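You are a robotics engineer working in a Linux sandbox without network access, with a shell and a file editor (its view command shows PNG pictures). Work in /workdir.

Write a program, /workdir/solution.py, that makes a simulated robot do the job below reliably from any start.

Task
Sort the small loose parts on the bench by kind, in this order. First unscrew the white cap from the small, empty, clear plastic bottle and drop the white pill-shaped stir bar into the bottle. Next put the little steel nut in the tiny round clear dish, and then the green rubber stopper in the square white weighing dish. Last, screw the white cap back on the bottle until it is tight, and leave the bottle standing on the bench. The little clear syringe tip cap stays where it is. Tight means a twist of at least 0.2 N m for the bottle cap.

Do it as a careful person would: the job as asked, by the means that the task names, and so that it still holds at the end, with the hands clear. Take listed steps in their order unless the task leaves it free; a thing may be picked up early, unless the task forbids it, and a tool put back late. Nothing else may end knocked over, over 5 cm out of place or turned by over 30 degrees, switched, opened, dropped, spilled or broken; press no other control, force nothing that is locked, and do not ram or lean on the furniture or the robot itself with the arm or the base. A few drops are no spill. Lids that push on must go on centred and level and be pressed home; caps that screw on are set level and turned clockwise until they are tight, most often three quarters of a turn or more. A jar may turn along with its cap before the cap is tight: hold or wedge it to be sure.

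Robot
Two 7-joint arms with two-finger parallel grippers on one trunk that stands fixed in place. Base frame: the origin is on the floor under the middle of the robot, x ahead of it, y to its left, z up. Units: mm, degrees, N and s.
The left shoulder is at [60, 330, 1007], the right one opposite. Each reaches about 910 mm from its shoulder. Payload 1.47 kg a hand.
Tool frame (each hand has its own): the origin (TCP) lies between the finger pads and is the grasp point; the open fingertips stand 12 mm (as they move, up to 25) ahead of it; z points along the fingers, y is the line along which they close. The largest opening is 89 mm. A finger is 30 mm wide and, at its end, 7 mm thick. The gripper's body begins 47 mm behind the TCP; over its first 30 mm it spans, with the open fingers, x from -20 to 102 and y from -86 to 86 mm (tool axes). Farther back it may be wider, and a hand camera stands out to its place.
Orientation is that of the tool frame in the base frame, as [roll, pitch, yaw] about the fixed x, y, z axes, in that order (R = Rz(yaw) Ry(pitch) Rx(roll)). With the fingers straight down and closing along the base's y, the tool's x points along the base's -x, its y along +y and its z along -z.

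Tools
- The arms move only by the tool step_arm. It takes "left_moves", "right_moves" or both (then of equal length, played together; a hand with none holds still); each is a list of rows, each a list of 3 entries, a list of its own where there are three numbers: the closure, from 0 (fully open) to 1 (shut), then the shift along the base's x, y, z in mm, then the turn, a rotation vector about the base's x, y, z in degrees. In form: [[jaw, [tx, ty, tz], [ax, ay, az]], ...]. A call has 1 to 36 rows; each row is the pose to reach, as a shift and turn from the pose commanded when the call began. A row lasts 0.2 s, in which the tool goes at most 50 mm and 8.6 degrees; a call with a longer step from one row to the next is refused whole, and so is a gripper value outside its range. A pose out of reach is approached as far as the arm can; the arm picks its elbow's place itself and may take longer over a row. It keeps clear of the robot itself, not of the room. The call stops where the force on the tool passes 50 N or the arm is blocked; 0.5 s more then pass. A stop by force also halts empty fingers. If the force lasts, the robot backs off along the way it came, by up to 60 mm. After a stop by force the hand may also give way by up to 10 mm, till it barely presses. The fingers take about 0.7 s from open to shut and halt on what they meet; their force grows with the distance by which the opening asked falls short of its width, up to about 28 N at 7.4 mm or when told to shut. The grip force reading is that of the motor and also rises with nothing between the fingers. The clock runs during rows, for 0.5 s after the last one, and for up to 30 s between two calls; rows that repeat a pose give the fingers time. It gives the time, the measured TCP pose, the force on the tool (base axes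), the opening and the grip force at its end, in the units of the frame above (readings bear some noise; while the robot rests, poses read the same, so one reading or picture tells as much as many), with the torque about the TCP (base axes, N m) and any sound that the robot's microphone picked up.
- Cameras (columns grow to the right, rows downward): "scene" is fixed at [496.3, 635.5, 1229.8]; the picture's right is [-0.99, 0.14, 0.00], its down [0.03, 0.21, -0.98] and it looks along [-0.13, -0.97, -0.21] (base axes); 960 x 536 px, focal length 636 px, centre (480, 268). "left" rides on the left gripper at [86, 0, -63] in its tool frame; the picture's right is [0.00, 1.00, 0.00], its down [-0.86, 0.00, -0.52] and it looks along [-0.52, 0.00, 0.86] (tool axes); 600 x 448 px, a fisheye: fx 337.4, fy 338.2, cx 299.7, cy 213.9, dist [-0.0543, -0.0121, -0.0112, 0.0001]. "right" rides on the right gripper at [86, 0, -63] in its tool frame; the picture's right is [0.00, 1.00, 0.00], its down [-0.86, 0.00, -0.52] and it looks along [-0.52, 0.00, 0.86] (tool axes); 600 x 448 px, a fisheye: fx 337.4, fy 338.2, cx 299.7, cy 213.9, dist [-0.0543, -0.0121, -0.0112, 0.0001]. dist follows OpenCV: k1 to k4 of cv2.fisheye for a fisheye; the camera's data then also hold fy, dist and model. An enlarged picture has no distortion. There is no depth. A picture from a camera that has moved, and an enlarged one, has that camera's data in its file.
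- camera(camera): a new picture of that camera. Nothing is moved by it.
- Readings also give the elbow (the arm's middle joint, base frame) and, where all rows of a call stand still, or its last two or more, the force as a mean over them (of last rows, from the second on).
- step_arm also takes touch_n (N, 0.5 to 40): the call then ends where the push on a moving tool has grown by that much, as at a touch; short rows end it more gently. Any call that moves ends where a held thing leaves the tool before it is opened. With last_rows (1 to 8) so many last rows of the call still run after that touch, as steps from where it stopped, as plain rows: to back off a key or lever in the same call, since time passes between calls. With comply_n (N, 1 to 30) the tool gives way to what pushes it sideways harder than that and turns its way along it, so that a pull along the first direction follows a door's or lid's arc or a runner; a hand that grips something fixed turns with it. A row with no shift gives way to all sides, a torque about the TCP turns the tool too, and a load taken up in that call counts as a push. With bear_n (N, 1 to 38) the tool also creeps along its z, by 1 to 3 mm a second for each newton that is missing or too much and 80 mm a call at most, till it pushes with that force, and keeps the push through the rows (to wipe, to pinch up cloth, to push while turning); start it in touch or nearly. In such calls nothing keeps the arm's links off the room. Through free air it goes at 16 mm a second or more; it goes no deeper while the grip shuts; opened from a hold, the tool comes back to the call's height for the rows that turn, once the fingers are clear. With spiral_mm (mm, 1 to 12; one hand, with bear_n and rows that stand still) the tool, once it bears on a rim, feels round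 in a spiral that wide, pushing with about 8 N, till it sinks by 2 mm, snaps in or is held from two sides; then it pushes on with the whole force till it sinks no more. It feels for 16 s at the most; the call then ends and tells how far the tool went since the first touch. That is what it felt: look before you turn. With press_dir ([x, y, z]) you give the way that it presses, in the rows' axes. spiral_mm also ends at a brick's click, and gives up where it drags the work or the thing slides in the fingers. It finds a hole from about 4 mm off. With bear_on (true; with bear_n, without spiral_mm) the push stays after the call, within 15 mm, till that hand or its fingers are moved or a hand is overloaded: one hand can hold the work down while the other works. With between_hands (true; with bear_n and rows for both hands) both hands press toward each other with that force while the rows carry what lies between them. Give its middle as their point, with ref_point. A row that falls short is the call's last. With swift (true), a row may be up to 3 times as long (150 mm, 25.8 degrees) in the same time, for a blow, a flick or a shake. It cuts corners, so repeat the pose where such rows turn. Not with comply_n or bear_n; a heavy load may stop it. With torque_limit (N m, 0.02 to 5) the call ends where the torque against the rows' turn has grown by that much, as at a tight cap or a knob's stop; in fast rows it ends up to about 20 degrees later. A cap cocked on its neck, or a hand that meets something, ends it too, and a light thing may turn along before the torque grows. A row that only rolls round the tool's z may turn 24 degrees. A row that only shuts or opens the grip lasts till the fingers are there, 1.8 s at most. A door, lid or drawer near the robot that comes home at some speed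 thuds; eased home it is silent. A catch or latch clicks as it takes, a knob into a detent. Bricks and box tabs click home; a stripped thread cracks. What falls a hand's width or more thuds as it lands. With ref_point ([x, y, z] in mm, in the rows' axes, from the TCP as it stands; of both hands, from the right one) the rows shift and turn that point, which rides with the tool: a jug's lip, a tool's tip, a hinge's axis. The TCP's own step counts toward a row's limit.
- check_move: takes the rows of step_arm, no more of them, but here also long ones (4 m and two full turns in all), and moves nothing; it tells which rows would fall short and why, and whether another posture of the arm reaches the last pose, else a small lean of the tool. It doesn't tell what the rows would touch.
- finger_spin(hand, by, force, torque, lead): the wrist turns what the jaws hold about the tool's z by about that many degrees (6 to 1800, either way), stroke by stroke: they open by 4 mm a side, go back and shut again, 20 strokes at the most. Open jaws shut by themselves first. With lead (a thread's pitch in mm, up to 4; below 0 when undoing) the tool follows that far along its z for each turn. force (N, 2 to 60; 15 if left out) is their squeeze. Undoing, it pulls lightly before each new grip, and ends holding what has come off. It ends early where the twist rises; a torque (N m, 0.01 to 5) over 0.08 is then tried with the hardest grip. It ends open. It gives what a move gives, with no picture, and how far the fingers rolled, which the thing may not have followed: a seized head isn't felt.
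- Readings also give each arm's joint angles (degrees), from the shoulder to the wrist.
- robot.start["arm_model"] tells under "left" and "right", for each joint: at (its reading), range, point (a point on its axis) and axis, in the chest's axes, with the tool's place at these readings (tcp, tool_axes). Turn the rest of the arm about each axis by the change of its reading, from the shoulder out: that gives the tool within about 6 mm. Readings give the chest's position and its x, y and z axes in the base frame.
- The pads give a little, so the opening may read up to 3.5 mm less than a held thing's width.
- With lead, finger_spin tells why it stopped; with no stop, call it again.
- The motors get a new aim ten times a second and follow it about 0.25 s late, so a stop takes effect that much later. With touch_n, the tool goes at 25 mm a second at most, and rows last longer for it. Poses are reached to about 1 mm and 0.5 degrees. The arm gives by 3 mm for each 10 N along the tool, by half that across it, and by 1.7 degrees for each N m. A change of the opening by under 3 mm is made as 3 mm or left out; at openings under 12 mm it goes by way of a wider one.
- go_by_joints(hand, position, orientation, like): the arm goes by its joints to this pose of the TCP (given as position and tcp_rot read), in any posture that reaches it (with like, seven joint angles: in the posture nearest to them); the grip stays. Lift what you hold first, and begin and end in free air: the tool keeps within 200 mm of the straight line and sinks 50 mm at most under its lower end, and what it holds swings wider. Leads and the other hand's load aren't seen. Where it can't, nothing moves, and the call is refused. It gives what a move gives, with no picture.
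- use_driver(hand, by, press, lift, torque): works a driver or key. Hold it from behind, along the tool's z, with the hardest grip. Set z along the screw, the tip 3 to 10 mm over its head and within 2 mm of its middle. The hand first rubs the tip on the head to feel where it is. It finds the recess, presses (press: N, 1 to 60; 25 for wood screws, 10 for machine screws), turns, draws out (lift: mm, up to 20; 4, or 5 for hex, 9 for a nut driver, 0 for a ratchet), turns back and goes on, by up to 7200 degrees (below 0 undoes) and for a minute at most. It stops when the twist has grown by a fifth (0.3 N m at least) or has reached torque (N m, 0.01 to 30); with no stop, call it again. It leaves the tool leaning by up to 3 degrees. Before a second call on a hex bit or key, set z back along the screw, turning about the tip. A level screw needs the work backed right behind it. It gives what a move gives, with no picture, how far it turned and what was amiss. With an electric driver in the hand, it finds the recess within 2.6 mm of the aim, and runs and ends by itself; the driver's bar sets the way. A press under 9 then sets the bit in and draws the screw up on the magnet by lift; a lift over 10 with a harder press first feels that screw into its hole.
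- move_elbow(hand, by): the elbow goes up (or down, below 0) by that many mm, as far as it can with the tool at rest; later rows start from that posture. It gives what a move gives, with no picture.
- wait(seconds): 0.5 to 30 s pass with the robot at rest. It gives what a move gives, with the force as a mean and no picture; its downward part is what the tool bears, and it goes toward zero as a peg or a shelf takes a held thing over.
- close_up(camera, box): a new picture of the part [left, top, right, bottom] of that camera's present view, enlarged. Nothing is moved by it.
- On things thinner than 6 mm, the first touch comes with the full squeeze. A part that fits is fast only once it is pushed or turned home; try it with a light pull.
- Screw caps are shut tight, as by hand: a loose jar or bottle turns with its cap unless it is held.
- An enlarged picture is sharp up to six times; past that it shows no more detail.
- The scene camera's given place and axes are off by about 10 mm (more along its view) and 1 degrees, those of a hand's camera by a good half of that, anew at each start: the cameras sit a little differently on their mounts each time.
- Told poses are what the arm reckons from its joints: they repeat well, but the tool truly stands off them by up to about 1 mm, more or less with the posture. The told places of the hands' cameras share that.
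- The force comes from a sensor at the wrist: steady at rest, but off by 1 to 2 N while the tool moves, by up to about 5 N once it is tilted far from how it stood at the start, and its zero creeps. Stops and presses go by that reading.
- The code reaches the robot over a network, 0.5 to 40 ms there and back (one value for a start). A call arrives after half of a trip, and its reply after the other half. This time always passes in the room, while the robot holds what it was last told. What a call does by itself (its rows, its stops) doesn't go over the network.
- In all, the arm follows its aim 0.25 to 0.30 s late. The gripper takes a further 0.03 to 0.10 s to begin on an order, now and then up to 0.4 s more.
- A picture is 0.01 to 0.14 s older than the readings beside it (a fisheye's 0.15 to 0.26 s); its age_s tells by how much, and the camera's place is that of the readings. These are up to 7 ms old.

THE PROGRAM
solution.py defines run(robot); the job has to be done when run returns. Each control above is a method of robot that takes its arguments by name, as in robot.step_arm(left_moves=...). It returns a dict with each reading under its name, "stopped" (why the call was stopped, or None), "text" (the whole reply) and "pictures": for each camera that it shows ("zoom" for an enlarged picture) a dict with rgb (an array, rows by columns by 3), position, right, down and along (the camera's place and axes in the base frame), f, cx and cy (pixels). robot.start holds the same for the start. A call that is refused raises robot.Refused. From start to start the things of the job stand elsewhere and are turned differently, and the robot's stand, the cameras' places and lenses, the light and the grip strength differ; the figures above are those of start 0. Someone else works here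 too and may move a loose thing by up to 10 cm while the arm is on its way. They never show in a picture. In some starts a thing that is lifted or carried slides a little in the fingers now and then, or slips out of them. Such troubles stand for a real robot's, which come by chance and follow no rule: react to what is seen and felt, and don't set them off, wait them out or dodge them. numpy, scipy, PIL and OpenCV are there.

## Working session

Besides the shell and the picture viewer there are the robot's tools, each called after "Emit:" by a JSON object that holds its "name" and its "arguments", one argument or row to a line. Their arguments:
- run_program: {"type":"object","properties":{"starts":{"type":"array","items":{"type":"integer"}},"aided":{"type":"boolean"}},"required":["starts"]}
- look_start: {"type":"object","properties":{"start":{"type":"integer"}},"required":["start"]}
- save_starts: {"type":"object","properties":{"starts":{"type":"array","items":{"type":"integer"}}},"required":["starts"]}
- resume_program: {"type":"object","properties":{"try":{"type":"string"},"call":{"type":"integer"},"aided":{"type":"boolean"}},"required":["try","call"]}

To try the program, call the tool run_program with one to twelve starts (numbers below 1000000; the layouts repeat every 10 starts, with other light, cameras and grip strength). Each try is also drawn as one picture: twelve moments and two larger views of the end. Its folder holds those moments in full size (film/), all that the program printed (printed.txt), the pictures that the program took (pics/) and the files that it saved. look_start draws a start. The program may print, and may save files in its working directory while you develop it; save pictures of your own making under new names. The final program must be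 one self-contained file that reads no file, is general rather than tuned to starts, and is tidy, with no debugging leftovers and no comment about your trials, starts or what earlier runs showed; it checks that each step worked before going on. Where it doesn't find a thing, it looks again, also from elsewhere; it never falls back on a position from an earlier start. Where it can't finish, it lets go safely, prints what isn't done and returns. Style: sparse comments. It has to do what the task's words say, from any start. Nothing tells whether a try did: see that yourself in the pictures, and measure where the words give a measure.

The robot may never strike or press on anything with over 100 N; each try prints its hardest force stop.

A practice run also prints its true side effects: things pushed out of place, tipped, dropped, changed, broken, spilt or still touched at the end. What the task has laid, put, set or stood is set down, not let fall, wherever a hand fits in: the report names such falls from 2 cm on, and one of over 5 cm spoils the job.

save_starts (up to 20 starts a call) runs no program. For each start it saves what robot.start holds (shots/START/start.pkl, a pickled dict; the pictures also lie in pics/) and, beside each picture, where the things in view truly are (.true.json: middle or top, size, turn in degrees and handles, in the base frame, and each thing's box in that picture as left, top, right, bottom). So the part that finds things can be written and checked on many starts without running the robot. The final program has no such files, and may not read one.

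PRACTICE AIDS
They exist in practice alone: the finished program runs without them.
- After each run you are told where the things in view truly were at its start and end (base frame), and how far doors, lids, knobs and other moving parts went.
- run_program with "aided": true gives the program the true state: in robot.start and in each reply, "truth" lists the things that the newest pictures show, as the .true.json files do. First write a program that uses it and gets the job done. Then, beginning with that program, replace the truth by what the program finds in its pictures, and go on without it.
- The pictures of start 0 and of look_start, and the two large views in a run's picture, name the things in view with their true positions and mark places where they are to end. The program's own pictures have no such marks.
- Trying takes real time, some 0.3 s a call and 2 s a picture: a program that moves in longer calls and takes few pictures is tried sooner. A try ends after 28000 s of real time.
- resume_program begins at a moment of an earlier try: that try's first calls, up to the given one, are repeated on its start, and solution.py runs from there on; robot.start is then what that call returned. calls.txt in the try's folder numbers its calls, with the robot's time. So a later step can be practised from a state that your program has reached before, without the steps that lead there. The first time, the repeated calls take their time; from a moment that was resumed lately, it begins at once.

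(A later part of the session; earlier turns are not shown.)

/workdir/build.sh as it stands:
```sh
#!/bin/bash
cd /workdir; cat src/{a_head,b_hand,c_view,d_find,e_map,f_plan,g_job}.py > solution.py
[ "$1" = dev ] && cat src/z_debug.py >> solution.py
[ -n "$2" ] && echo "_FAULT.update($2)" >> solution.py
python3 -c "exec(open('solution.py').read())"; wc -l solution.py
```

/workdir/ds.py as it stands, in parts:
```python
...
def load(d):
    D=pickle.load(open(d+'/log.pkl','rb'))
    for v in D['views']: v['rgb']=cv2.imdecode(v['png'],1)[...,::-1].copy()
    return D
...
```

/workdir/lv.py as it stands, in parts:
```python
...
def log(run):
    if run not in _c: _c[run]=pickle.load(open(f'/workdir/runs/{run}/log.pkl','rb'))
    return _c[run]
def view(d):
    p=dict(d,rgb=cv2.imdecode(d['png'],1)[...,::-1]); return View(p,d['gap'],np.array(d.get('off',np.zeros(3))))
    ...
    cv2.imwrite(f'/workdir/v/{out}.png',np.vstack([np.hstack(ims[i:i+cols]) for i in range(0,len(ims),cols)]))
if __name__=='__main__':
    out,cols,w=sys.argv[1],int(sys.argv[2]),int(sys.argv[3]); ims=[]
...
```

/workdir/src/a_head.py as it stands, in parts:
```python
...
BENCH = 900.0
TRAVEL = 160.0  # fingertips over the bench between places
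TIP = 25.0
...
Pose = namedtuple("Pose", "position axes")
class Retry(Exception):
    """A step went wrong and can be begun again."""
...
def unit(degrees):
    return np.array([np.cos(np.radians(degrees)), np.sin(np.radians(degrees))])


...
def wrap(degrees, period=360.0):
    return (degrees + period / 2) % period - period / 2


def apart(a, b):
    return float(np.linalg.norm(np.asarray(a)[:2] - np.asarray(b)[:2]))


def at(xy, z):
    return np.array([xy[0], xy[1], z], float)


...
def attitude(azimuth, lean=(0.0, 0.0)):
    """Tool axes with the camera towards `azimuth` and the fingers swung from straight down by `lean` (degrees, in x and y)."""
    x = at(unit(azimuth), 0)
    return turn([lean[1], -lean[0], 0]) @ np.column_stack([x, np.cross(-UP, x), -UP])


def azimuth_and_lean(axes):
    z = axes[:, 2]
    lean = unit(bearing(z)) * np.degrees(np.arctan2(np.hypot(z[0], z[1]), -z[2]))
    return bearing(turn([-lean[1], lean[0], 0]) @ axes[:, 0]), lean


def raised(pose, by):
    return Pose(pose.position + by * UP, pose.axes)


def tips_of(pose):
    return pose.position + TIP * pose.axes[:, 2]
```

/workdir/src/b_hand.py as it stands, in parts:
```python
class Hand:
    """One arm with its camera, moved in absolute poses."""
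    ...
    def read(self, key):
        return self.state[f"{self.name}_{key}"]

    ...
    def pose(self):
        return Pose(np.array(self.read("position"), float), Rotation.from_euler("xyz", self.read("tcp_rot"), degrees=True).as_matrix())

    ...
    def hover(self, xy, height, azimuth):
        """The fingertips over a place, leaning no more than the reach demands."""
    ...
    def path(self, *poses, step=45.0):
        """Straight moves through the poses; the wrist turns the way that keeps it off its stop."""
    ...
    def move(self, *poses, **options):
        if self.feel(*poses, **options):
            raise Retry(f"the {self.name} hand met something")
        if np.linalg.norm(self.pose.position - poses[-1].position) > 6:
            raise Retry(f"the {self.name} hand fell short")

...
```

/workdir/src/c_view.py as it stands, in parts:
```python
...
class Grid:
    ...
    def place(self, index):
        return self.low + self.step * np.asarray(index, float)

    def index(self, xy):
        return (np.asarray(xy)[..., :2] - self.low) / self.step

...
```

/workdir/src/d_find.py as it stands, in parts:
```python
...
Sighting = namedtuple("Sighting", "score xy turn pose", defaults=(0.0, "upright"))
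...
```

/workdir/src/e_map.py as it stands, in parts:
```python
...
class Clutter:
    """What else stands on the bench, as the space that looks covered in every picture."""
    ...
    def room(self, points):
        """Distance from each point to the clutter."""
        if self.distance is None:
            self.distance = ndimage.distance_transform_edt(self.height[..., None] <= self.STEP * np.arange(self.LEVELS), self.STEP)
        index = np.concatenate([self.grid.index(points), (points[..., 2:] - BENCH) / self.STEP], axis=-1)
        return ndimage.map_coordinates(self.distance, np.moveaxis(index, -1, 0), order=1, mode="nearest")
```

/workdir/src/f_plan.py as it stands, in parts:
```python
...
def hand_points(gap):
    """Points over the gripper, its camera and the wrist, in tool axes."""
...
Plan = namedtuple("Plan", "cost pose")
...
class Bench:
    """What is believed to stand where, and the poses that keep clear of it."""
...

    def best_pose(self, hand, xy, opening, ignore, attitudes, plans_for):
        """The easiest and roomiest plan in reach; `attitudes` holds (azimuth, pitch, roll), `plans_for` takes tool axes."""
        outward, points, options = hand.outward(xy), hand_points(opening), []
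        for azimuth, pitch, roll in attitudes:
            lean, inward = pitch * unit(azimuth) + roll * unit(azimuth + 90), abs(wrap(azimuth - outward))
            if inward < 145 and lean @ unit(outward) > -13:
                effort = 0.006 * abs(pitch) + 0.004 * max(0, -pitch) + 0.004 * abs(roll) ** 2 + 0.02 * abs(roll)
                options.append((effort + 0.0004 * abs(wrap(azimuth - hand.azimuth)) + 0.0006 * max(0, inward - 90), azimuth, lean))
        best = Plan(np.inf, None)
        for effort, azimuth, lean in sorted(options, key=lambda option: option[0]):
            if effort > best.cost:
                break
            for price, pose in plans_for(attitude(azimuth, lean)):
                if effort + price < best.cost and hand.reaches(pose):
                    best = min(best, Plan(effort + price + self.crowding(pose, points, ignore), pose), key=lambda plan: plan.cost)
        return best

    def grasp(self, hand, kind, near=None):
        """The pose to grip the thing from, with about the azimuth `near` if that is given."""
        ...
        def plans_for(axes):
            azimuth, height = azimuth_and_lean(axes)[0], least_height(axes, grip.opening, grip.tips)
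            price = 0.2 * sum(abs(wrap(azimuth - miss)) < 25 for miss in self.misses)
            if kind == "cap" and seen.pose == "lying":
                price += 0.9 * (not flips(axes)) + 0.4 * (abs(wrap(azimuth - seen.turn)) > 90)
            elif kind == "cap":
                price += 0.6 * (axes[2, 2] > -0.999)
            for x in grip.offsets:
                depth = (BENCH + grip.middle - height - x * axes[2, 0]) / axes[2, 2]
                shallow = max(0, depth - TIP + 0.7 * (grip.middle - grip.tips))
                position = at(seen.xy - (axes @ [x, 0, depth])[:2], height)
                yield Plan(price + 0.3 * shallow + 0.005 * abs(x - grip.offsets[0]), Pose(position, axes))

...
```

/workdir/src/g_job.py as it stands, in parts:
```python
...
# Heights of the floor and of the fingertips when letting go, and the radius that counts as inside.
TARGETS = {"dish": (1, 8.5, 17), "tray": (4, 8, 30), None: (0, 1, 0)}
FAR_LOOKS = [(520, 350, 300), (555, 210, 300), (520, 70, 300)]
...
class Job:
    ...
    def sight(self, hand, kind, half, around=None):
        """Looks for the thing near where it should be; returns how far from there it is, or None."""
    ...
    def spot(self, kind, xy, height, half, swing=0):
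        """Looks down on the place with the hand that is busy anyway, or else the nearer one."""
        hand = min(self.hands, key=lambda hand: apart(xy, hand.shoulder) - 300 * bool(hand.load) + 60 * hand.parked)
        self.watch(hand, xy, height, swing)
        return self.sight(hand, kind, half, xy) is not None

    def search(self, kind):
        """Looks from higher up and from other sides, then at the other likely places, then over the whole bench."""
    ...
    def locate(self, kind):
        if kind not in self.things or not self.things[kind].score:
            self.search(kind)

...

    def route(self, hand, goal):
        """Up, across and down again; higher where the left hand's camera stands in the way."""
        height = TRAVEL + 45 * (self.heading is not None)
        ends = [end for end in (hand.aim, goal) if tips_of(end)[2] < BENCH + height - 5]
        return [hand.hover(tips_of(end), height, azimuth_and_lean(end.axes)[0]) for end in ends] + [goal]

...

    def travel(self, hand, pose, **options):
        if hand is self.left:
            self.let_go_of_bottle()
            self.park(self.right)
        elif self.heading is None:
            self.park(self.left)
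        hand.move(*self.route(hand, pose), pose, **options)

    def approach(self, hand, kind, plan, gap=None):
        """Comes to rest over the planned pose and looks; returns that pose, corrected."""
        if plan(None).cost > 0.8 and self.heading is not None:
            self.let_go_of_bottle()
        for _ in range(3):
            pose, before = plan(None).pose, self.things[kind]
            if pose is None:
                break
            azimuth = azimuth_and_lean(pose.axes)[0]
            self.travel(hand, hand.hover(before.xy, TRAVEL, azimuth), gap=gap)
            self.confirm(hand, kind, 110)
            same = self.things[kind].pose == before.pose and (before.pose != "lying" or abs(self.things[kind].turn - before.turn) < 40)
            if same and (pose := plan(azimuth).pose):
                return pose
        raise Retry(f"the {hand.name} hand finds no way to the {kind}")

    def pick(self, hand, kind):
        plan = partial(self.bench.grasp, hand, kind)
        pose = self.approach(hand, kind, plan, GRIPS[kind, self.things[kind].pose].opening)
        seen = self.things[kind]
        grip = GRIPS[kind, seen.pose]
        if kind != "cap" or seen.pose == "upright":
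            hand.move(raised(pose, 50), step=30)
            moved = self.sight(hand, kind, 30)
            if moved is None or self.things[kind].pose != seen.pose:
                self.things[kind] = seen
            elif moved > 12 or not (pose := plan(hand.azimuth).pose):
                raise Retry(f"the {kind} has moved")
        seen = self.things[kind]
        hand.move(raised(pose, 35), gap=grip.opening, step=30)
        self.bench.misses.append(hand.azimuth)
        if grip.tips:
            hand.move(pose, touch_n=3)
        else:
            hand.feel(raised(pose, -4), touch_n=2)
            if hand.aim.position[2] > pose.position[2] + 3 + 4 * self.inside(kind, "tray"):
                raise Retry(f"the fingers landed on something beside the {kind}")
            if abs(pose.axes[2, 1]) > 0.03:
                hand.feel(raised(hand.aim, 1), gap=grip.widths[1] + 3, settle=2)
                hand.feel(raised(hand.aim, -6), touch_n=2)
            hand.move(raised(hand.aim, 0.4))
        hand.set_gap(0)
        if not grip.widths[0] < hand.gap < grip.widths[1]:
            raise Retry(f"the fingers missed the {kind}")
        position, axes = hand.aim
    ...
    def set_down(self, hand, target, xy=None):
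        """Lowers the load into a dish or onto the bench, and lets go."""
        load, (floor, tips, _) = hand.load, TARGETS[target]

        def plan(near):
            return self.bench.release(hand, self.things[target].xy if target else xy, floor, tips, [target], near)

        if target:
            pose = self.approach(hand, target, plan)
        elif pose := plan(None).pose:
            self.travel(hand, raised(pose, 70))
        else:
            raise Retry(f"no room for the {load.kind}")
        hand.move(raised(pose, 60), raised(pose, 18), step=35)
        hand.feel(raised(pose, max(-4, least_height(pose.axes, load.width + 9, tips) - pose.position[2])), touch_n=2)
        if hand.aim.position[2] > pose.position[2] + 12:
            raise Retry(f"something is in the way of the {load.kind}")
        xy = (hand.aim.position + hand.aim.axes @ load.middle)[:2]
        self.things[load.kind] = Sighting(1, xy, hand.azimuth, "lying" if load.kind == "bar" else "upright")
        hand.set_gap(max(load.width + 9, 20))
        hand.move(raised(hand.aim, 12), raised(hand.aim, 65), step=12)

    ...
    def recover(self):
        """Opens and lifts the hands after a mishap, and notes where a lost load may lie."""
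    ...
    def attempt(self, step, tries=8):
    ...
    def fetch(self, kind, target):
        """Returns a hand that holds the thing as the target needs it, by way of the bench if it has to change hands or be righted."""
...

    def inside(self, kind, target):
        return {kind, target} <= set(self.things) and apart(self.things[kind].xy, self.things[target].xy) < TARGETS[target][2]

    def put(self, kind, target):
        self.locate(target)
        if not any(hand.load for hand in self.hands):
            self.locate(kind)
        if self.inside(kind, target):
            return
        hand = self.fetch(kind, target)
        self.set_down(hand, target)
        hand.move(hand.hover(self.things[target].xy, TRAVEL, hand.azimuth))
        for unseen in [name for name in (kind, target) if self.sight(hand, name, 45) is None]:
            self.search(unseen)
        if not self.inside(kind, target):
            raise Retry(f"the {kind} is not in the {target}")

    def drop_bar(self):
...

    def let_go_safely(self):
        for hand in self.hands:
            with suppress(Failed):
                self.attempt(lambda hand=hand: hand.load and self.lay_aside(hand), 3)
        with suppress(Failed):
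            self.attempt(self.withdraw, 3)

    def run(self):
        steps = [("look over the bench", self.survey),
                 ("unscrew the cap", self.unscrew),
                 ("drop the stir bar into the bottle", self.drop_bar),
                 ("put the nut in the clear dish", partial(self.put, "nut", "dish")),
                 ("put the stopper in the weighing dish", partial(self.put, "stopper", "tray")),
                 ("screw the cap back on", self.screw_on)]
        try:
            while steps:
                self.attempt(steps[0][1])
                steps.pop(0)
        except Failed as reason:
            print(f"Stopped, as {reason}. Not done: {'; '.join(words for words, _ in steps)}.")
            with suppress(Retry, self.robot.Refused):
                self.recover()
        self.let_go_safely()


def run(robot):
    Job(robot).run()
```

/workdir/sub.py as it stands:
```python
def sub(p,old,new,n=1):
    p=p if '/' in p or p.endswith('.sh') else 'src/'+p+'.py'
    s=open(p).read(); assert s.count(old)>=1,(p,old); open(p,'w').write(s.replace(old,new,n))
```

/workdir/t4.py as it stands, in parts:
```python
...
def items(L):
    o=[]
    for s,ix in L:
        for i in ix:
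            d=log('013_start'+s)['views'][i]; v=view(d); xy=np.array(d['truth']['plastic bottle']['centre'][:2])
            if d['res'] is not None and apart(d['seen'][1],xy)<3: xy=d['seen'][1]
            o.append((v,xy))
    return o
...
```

View /workdir/v/a.png

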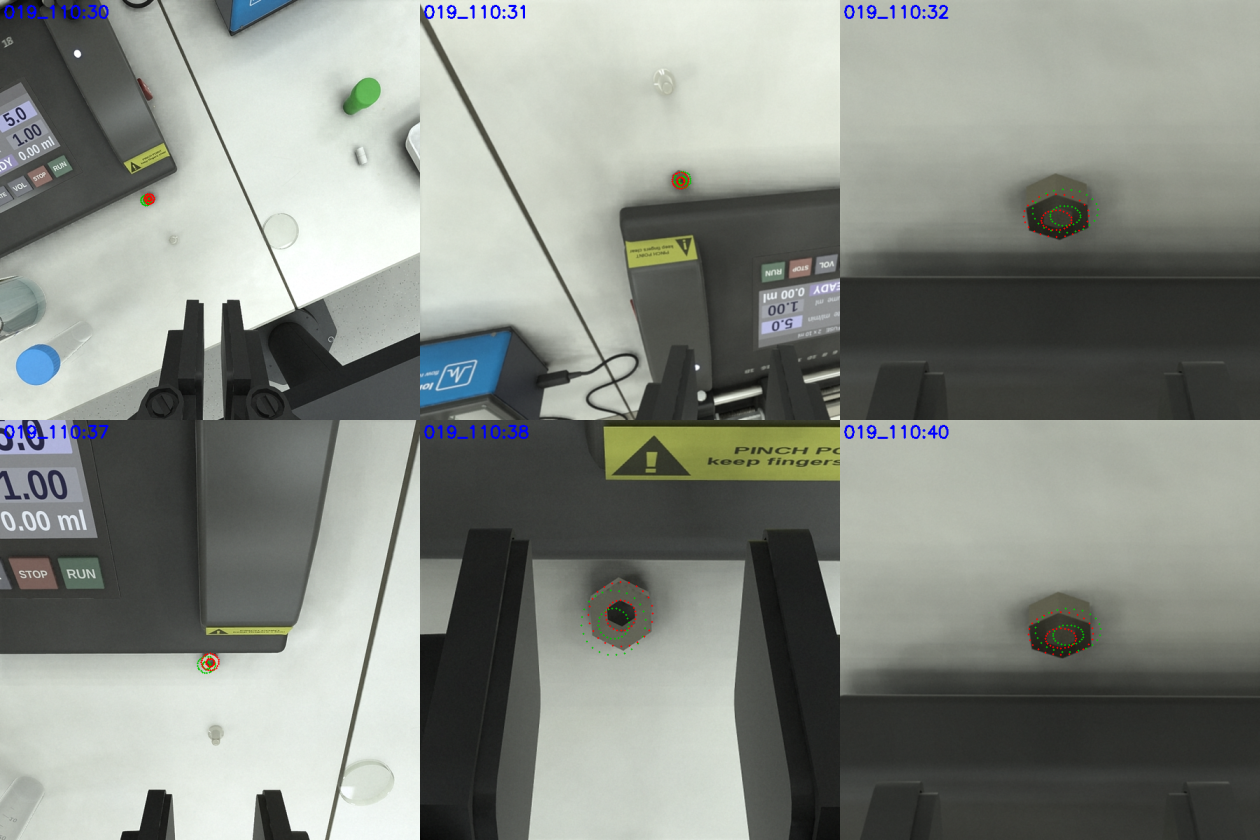

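```bash
cd /workdir && python3 - <<'E'
import pickle
s=pickle.load(open('shots/0/start.pkl','rb'))
for j in s['arm_model']['left']['joints'] if 'joints' in s['arm_model']['left'] else s['arm_model']['left']: print(j if not isinstance(j,dict) else j['range'])
E
cat > t13.py <<'E'
# offline planner check for a nut near the pump
from lv import *
import types,sys
def clutter_of(run):
    L=log(run)['views']; vs=[d for d in L if d['tag']=='survey'][::2]
    off={h:next((d['off'] for d in L if d.get('off') is not None and d['h']==h),np.zeros(3)) for h in('left','right')}
    return Clutter([view(dict(d,off=off[d['h']])) for d in vs])
def fake(name,az):
    h=Hand.__new__(Hand); h.name=name; h.side=1 if name=='left' else -1; h.shoulder=np.array([60.,330*h.side,1007]); h.aim=Pose(np.zeros(3),attitude(az)); return h
if __name__=='__main__':
    c=clutter_of('019_start110'); i,j=c.grid.index([590,155]).astype(int)
    print([ (int(c.grid.place((k,j))[0]),int(c.height[k,j])) for k in range(i,i+32,1)])
    b=Bench(); b.clutter=c
    for xy in [(602.5,155.7),(609,155),(609,200),(609,280),(595,200),(640,97),(680,95)]:
        b.things['nut']=Sighting(1,np.array(xy,float))
        for n in('left','right'):
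            p=b.grasp(fake(n,0),'nut')
            if p.pose is None: print(xy,n,'none'); continue
            az,ln=azimuth_and_lean(p.pose.axes); o=p.pose.axes.T@(at(xy,902.5)-p.pose.position)
            print(xy,n,f'cost {p.cost:.2f} az {az:.0f} pitch {ln@unit(az):.0f} roll {ln@unit(az+90):.0f}',o.round(1),p.pose.position.round())
    im=np.clip(c.height*1.9,0,255).astype(np.uint8)[::-1,::-1]; cv2.imwrite('v/a.png',cv2.resize(cv2.applyColorMap(im,cv2.COLORMAP_TURBO),None,fx=3,fy=3,interpolation=0))
E
python3 t13.py
```

```text
at
range
point
axis
slides
tcp
tool_axes
[(588, 0), (592, 0), (596, 0), (600, 0), (604, 0), (608, 0), (612, 0), (616, 136), (620, 136), (624, 136), (628, 136), (632, 136), (636, 136), (640, 136), (644, 136), (648, 136), (652, 136), (656, 136), (660, 136), (664, 136), (668, 136), (672, 136), (676, 136), (680, 136), (684, 136), (688, 136), (692, 136), (696, 136), (700, 136), (704, 136), (708, 136), (712, 136)]
(602.5, 155.7) left cost 4.01 az -160 pitch -16 roll -0 [-11.    0.   29.9] [585. 149. 928.]
(602.5, 155.7) right cost 3.67 az 180 pitch -20 roll -0 [-11.    0.   31.8] [581. 156. 929.]
(609, 155) left cost 4.72 az -160 pitch -20 roll 0 [-11.   -0.   31.8] [589. 148. 929.]
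(609, 155) right cost 4.45 az 180 pitch -16 roll -0 [-11.    0.   29.9] [590. 155. 928.]
(609, 200) left cost 5.15 az 0 pitch 32 roll 0 [-7.   0.  27.1] [601. 200. 929.]
(609, 200) right cost 5.15 az 0 pitch 32 roll 0 [-7.   0.  27.1] [601. 200. 929.]
(609, 280) left cost 6.22 az -150 pitch -20 roll 0 [-11.   -0.   31.8] [591. 269. 929.]
(609, 280) right cost 7.48 az 30 pitch 32 roll 3 [11.  -0.  39.5] [584. 263. 930.]
(595, 200) left cost 3.16 az 0 pitch 32 roll 0 [-11.    0.   24.6] [591. 200. 929.]
(595, 200) right cost 3.16 az 0 pitch 32 roll 0 [-11.    0.   24.6] [591. 200. 929.]
(640, 97) left cost 3.15 az -90 pitch -12 roll 0 [-11.   0.  28.] [640.  80. 928.]
(640, 97) right cost 3.18 az -100 pitch -12 roll 0 [-11.   0.  28.] [637.  81. 928.]
(680, 95) left cost 3.42 az -100 pitch -16 roll -0 [-11.   -0.   29.9] [677.  76. 928.]
(680, 95) right cost 4.07 az -110 pitch -20 roll -0 [-7.   0.  30.3] [674.  79. 929.]
```

View /workdir/v/a.png

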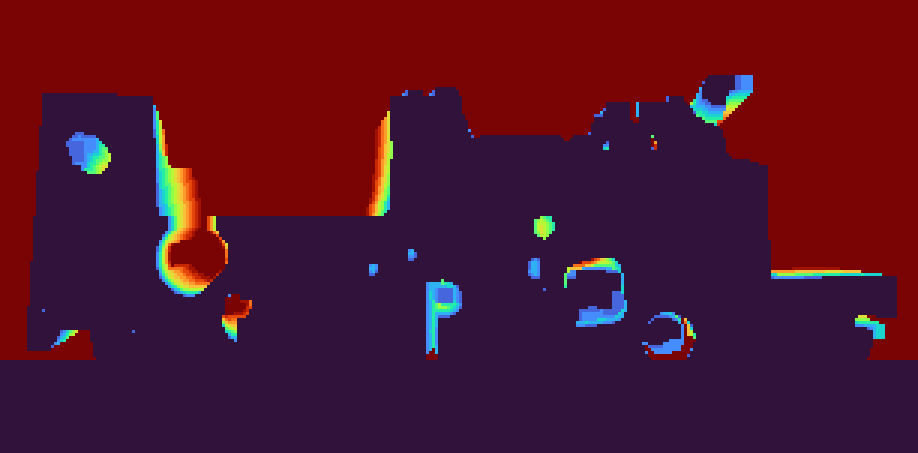

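```bash
cd /workdir && python3 - <<'E'
import pickle,json,glob
s=pickle.load(open('shots/0/start.pkl','rb'))
print(s['arm_model']['left']['range'])
t=json.load(open(glob.glob('shots/0/pics/*scene*.true.json')[0]))
for x in (t if isinstance(t,list) else t.get('things',t)): print({k:v for k,v in x.items() if k not in('box','handles')})
E
sed -n '/STRESS ask/,$p' runs/019_start121/trace.txt | grep -v '^    [0-9]' | cut -c1-150 | tail -42
```

```text
[[-175.0, 175.0], [-116.0, 118.0], [-175.0, 175.0], [-3.0, 181.0], [-175.0, 175.0], [-95.0, 178.0], [-175.0, 175.0]]
{'name': 'plastic bottle', 'centre': [449.0, -271.0, 954.0], 'size': [62.0, 62.0, 109.0], 'yaw': 160.0, 'tilt': 0, 'foot_top_z': [900.0, 1009.0]}
{'name': 'magnetic stir bar', 'centre': [540.0, -90.0, 904.0], 'size': [18.0, 8.0, 8.0], 'yaw': -4.0, 'tilt': 0, 'foot_top_z': [900.0, 908.0]}
{'name': 'steel nut', 'centre': [561.0, 76.0, 902.0], 'size': [12.0, 11.0, 5.0], 'yaw': 168.0, 'tilt': 0, 'foot_top_z': [900.0, 905.0]}
{'name': 'small clear dish', 'centre': [500.0, 31.0, 903.0], 'size': [43.0, 43.0, 7.0], 'yaw': -115.0, 'tilt': 0, 'foot_top_z': [900.0, 907.0]}
{'name': 'rubber stopper', 'centre': [597.0, -102.0, 918.0], 'size': [27.0, 27.0, 36.0], 'yaw': 109.0, 'tilt': 0, 'foot_top_z': [900.0, 936.0]}
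{'name': 'weighing dish', 'centre': [511.0, -171.0, 913.0], 'size': [75.0, 75.0, 26.0], 'yaw': -82.0, 'tilt': 0, 'foot_top_z': [900.0, 926.0]}
{'name': 'bottle cap', 'centre': [449.0, -271.0, 1002.0], 'size': [33.0, 33.0, 21.0], 'yaw': 160.0, 'tilt': 0, 'foot_top_z': [991.0, 1012.0]}
{'name': 'tube cap', 'centre': [491.0, 310.0, 993.0], 'size': [36.0, 36.0, 12.0], 'yaw': -110.0, 'tilt': 0, 'foot_top_z': [987.0, 999.0]}
{'name': 'syringe tip cap', 'centre': [540.0, 128.0, 908.0], 'size': [12.0, 12.0, 16.0], 'yaw': -90.0, 'tilt': 0, 'foot_top_z': [900.0, 916.0]}
{'name': 'sample tube', 'centre': [491.0, 310.0, 948.0], 'size': [30.0, 28.0, 96.0], 'yaw': -110.0, 'tilt': 0, 'foot_top_z': [900.0, 996.0]}
!!! STRESS ask 0 g 10.8 leg 8 dist 47 [486.0, -175.0, 909.0] tilt 180 found err 2
pick(r,nut)
  #28 sight(r,nut) half 110 -> moved 3.1 score 0.41 [ 487.5 -176. ] upright turn 0 err [ 1.5 -1. ]
  #29 sight(r,nut) half 30 -> moved 3.2 score 0.47 [ 487.5 -179.2] upright turn 0 err [ 1.5 -4.2]
!!! the fingers landed on something beside the nut
recover()
pick(r,nut)
  #30 sight(r,nut) half 110 -> moved 4.8 score 0.49 [ 488.  -174.4] upright turn 0 err [1.  0.6]
  #31 sight(r,nut) half 30 -> moved 3.0 score 0.44 [ 489.2 -177.2] upright turn 0 err [ 2.2 -2.2]
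!!! the fingers landed on something beside the nut
recover()
pick(r,nut)
  #32 sight(r,nut) half 110 -> moved 6.9 score 0.42 [ 486.6 -170.9] upright turn 0 err [-0.4  4.1]
  #33 sight(r,nut) half 30 -> moved 1.3 score 0.54 [ 485.4 -170.5] upright turn 0 err [-1.6  4.5]
        ~ steel nut [490.0, -188.0, 906.0] yaw -69.0 tilt 180
        ~ small clear dish [492.0, -195.0, 903.0] yaw 51.0 tilt 0
!!! the fingers missed the nut
recover()
pick(r,nut)
  #34 sight(r,nut) half 110 -> moved 16.9 score 0.58 [ 489.7 -186.8] upright turn 0 err [-0.3  1.2]
!!! the nut has moved
recover()
pick(r,nut)
  #35 sight(r,nut) half 110 -> moved 0.5 score 0.54 [ 489.2 -186.7] upright turn 0 err [-0.8  1.3]
  #36 sight(r,nut) half 30 -> moved 0.8 score 0.47 [ 488.4 -186.7] upright turn 0 err [-1.6  1.3]
!!! the fingers landed on something beside the nut
Traceback (most recent call last):
  File "solution.py", line 1293, in run
    try: _run(_Spy(robot))
         ~~~~^^^^^^^^^^^^^
  File "solution.py", line 1207, in run
    Job(robot).run()
    ~~~~~~~~~~~~~~^^
  File "solution.py", line 1312, in _stress
    hand = self.attempt(lambda: self.carrier('nut', 'dish'), 5); g = hand.gap; a = hand.azimuth
  File "solution.py", line 970, in attempt
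    raise Failed("too many tries")
<run_path>.Failed: too many tries

real 615
```

```bash
cd /workdir && cp -r src src_v2 && python3 - <<'E'
from sub import sub
sub('f_plan','''            beside = np.linalg.norm(np.maximum(0, local - flat), axis=-1) + 1.38 * flat - radius
''','''            outside = np.linalg.norm(np.maximum(0, local - flat), axis=-1) + 1.38 * flat - radius
            beside = np.maximum(outside, flat - local.max(-1))
''')
sub('f_plan','''    def crowding(self, pose, points, ignore):
        """0 for a pose with room to spare, over 1 for one that would touch something."""
        tight = np.maximum(0, 1 - self.room(pose.position + points @ pose.axes.T, ignore) / 22) ** 2
        return tight.max() + 0.03 * tight.sum()
''','''    def distance(self, kind, other):
        return apart(self.things[kind].xy, self.things[other].xy) if {kind, other} <= set(self.things) else np.inf

    def crowding(self, pose, points, ignore):
        """0 for a pose with room to spare, over 1 for one that may touch; heights are upper bounds, so low points weigh more."""
        placed = pose.position + points @ pose.axes.T
        tight = np.maximum(0, 1 - self.room(placed, ignore) / 22) ** 2
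        return tight.max() + tight @ np.interp(placed[:, 2] - BENCH, [20, 60], [0.06, 0.01])
''')
sub('f_plan','''            if inward < 145 and lean @ unit(outward) > -13:''','''            if inward < 158 and lean @ unit(outward) > -13:''')
sub('f_plan','''                options.append((effort + 0.0004 * abs(wrap(azimuth - hand.azimuth)) + 0.0006 * max(0, inward - 90), azimuth, lean))''',
'''                effort += 0.0004 * abs(wrap(azimuth - hand.azimuth)) + 0.0006 * max(0, inward - 90) + 0.3 * (inward > 145)
                options.append((effort, azimuth, lean))''')
sub('f_plan','''                position = at(seen.xy - (axes @ [x, 0, depth])[:2], height)
                yield Plan(price + 0.3 * shallow + 0.005 * abs(x - grip.offsets[0]), Pose(position, axes))
''','''                pose = Pose(at(seen.xy - (axes @ [x, 0, depth])[:2], height), axes)
                if depth <= TIP:
                    yield Plan(price + 0.3 * shallow + 0.005 * abs(x - grip.offsets[0]), pose)
''')
sub('f_plan','''        return self.best_pose(hand, seen.xy, grip.opening, [kind], attitudes, plans_for)''',
'''        ignore = [kind, "dish"] if self.distance(kind, "dish") < 22 else [kind]
        return self.best_pose(hand, seen.xy, grip.opening, ignore, attitudes, plans_for)''')
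E
python3 t13.py
```

```text
[(588, 0), (592, 0), (596, 0), (600, 0), (604, 0), (608, 0), (612, 0), (616, 136), (620, 136), (624, 136), (628, 136), (632, 136), (636, 136), (640, 136), (644, 136), (648, 136), (652, 136), (656, 136), (660, 136), (664, 136), (668, 136), (672, 136), (676, 136), (680, 136), (684, 136), (688, 136), (692, 136), (696, 136), (700, 136), (704, 136), (708, 136), (712, 136)]
(602.5, 155.7) left cost 3.09 az -160 pitch -4 roll 0 [-11.   -0.   24.3] [591. 151. 926.]
(602.5, 155.7) right cost 4.06 az 0 pitch 32 roll 0 [-11.    0.   24.6] [599. 156. 929.]
(609, 155) left cost 4.09 az -160 pitch -4 roll 0 [-11.   -0.   24.3] [597. 151. 926.]
(609, 155) right cost 5.31 az 10 pitch 32 roll 0 [-11.   -0.   24.6] [605. 154. 929.]
(609, 200) left cost 4.51 az -170 pitch -4 roll 0 [-11.   -0.   24.3] [597. 198. 926.]
(609, 200) right cost 5.34 az 0 pitch 32 roll 0 [-11.    0.   24.6] [605. 200. 929.]
(609, 280) left cost 5.06 az 0 pitch 4 roll 0 [11.   0.  24.3] [596. 280. 926.]
(609, 280) right none
(595, 200) left cost 2.56 az -170 pitch -4 roll 0 [-11.   -0.   24.3] [583. 198. 926.]
(595, 200) right cost 2.90 az 0 pitch 32 roll 0 [-11.    0.   24.6] [591. 200. 929.]
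(640, 97) left cost 3.06 az -100 pitch -4 roll -0 [-11.    0.   24.3] [638.  85. 926.]
(640, 97) right cost 4.73 az 70 pitch 32 roll 0 [-11.   -0.   24.6] [639.  94. 929.]
(680, 95) left cost 3.43 az -100 pitch -4 roll -0 [-11.    0.   24.3] [678.  83. 926.]
(680, 95) right cost 5.05 az 80 pitch 32 roll -0 [-11.    0.   24.6] [679.  91. 929.]
```

```bash
cd /workdir && python3 - <<'E'
from sub import sub
sub('f_plan','price = 0.2 * sum(','price = 0.5 * sum(')
sub('f_plan','''    def best_pose(self,''','''    def carry_height(self, hand, xy, azimuth):
        """The least height of the fingertips at which the load gets to the place with room to spare."""
        bottom = hand.load.middle - hand.load.under * hand.load.up
        points = np.vstack([hand_points(hand.gap), bottom])
        for height in max(0, bottom[2] - TIP) + np.array([48, 85]):
            way = hand.path(hand.hover(tips_of(hand.aim), height, hand.azimuth), hand.hover(xy, height, azimuth), step=12)
            if min(self.room(position + points @ axes.T).min() for position, axes in way[2:]) > 15:
                return height
        return TRAVEL

    def best_pose(self,''')
sub('g_job','''    def route(self, hand, goal):
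        """Up, across and down again; higher where the left hand's camera stands in the way."""
        height = TRAVEL + 45 * (self.heading is not None)
''','''    def route(self, hand, goal, height=TRAVEL):
        """Up, across and down again; higher where the left hand's camera stands in the way."""
        if self.heading is not None:
            height = TRAVEL + 45
''')
sub('g_job','''    def travel(self, hand, pose, **options):''','''    def travel(self, hand, pose, height=TRAVEL, gap=None):''')
sub('g_job','''        hand.move(*self.route(hand, pose), pose, **options)''','''        hand.move(*self.route(hand, pose, height), pose, gap=gap)''')
sub('g_job','''            azimuth = azimuth_and_lean(pose.axes)[0]
            self.travel(hand, hand.hover(before.xy, TRAVEL, azimuth), gap=gap)
''','''            azimuth = azimuth_and_lean(pose.axes)[0]
            short = before.xy - 20 * unit(azimuth)
            height = self.bench.carry_height(hand, short, azimuth) if hand.load else TRAVEL
            self.travel(hand, hand.hover(short if height < TRAVEL else before.xy, height, azimuth), height, gap)
''')
sub('g_job','''        if kind != "cap" or seen.pose == "upright":
            hand.move(raised(pose, 50), step=30)
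''','''        if kind != "cap" or seen.pose == "upright":
            hand.move(raised(pose, 50), touch_n=8)
''')
sub('g_job','''        hand.move(raised(pose, 35), gap=grip.opening, step=30)
''','''        hand.move(raised(pose, 35), gap=grip.opening, touch_n=8)
''')
sub('g_job','''            if hand.aim.position[2] > pose.position[2] + 3 + 4 * self.inside(kind, "tray"):
''','''            on_dish = self.bench.distance(kind, "dish") < 24 or self.bench.distance(kind, "tray") < 35
            if hand.aim.position[2] > pose.position[2] + 3 + 7 * on_dish:
''')
sub('g_job','''        hand.move(raised(pose, 60), raised(pose, 18), step=35)
''','''        hand.move(raised(pose, min(60, hand.aim.position[2] - pose.position[2])), raised(pose, 18), step=35)
''')
sub('g_job','''    def inside(self, kind, target):
        return {kind, target} <= set(self.things) and apart(self.things[kind].xy, self.things[target].xy) < TARGETS[target][2]

    def put(self, kind, target):
        self.locate(target)
        if not any(hand.load for hand in self.hands):
            self.locate(kind)
        if self.inside(kind, target):
            return
        hand = self.fetch(kind, target)
        self.set_down(hand, target)
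        hand.move(hand.hover(self.things[target].xy, TRAVEL, hand.azimuth))
        for unseen in [name for name in (kind, target) if self.sight(hand, name, 45) is None]:
            self.search(unseen)
        if not self.inside(kind, target):
            raise Retry(f"the {kind} is not in the {target}")
''','''    def lies_in(self, kind, target):
        """Looks straight down on both and tells whether the one is in the other."""
        for name in (target, kind):
            if not self.spot(name, self.things[name].xy, 250, 45):
                self.search(name)
        return self.bench.distance(kind, target) < TARGETS[target][2]

    def put(self, kind, target):
        self.locate(target)
        if not any(hand.load for hand in self.hands):
            self.locate(kind)
        if self.bench.distance(kind, target) < TARGETS[target][2] + 10 and self.lies_in(kind, target):
            return
        self.set_down(self.fetch(kind, target), target)
        if not self.lies_in(kind, target):
            raise Retry(f"the {kind} is not in the {target}")
''')
sub('g_job','"dish": (1, 8.5, 17)','"dish": (1, 8.5, 15.5)')
sub('g_job','''    def let_go_safely(self):
        for hand in self.hands:
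''','''    def let_go_safely(self):
        with suppress(Retry, self.robot.Refused):
            self.recover()
        for hand in self.hands:
''')
import re
s=open('src/g_job.py').read()
a=s.index('    def run(self):'); b=s.index('def run(robot)')
s=s[:a]+'''    def run(self):
        undone = {"look over the bench": self.survey,
                  "unscrew the cap": self.unscrew,
                  "drop the stir bar into the bottle": self.drop_bar,
                  "put the nut in the clear dish": partial(self.put, "nut", "dish"),
                  "put the stopper in the weighing dish": partial(self.put, "stopper", "tray"),
                  "screw the cap back on": self.screw_on}
        for words, step in list(undone.items()):
            try:
                self.attempt(step)
                del undone[words]
            except Failed as reason:
                print(f"Could not {words}: {reason}.")
                self.let_go_safely()
                if step in (self.survey, self.unscrew):
                    break
        with suppress(Failed):
            self.attempt(self.withdraw, 3)
        print(f"Not done: {'; '.join(undone)}." if undone else "All done.")


'''+s[b:]
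open('src/g_job.py','w').write(s)
E
grep -n 'inside' src/g_job.py; ./build.sh dev
```

```text
6:# Heights of the floor and of the fingertips when letting go, and the radius that counts as inside.
1324 solution.py
```

```bash
cd /workdir && sed -i 's/self.things\[name\].xy, 250, 45)/self.things[name].xy, 280, 45)/' src/g_job.py && ./build.sh dev
```

```text
1324 solution.py
```

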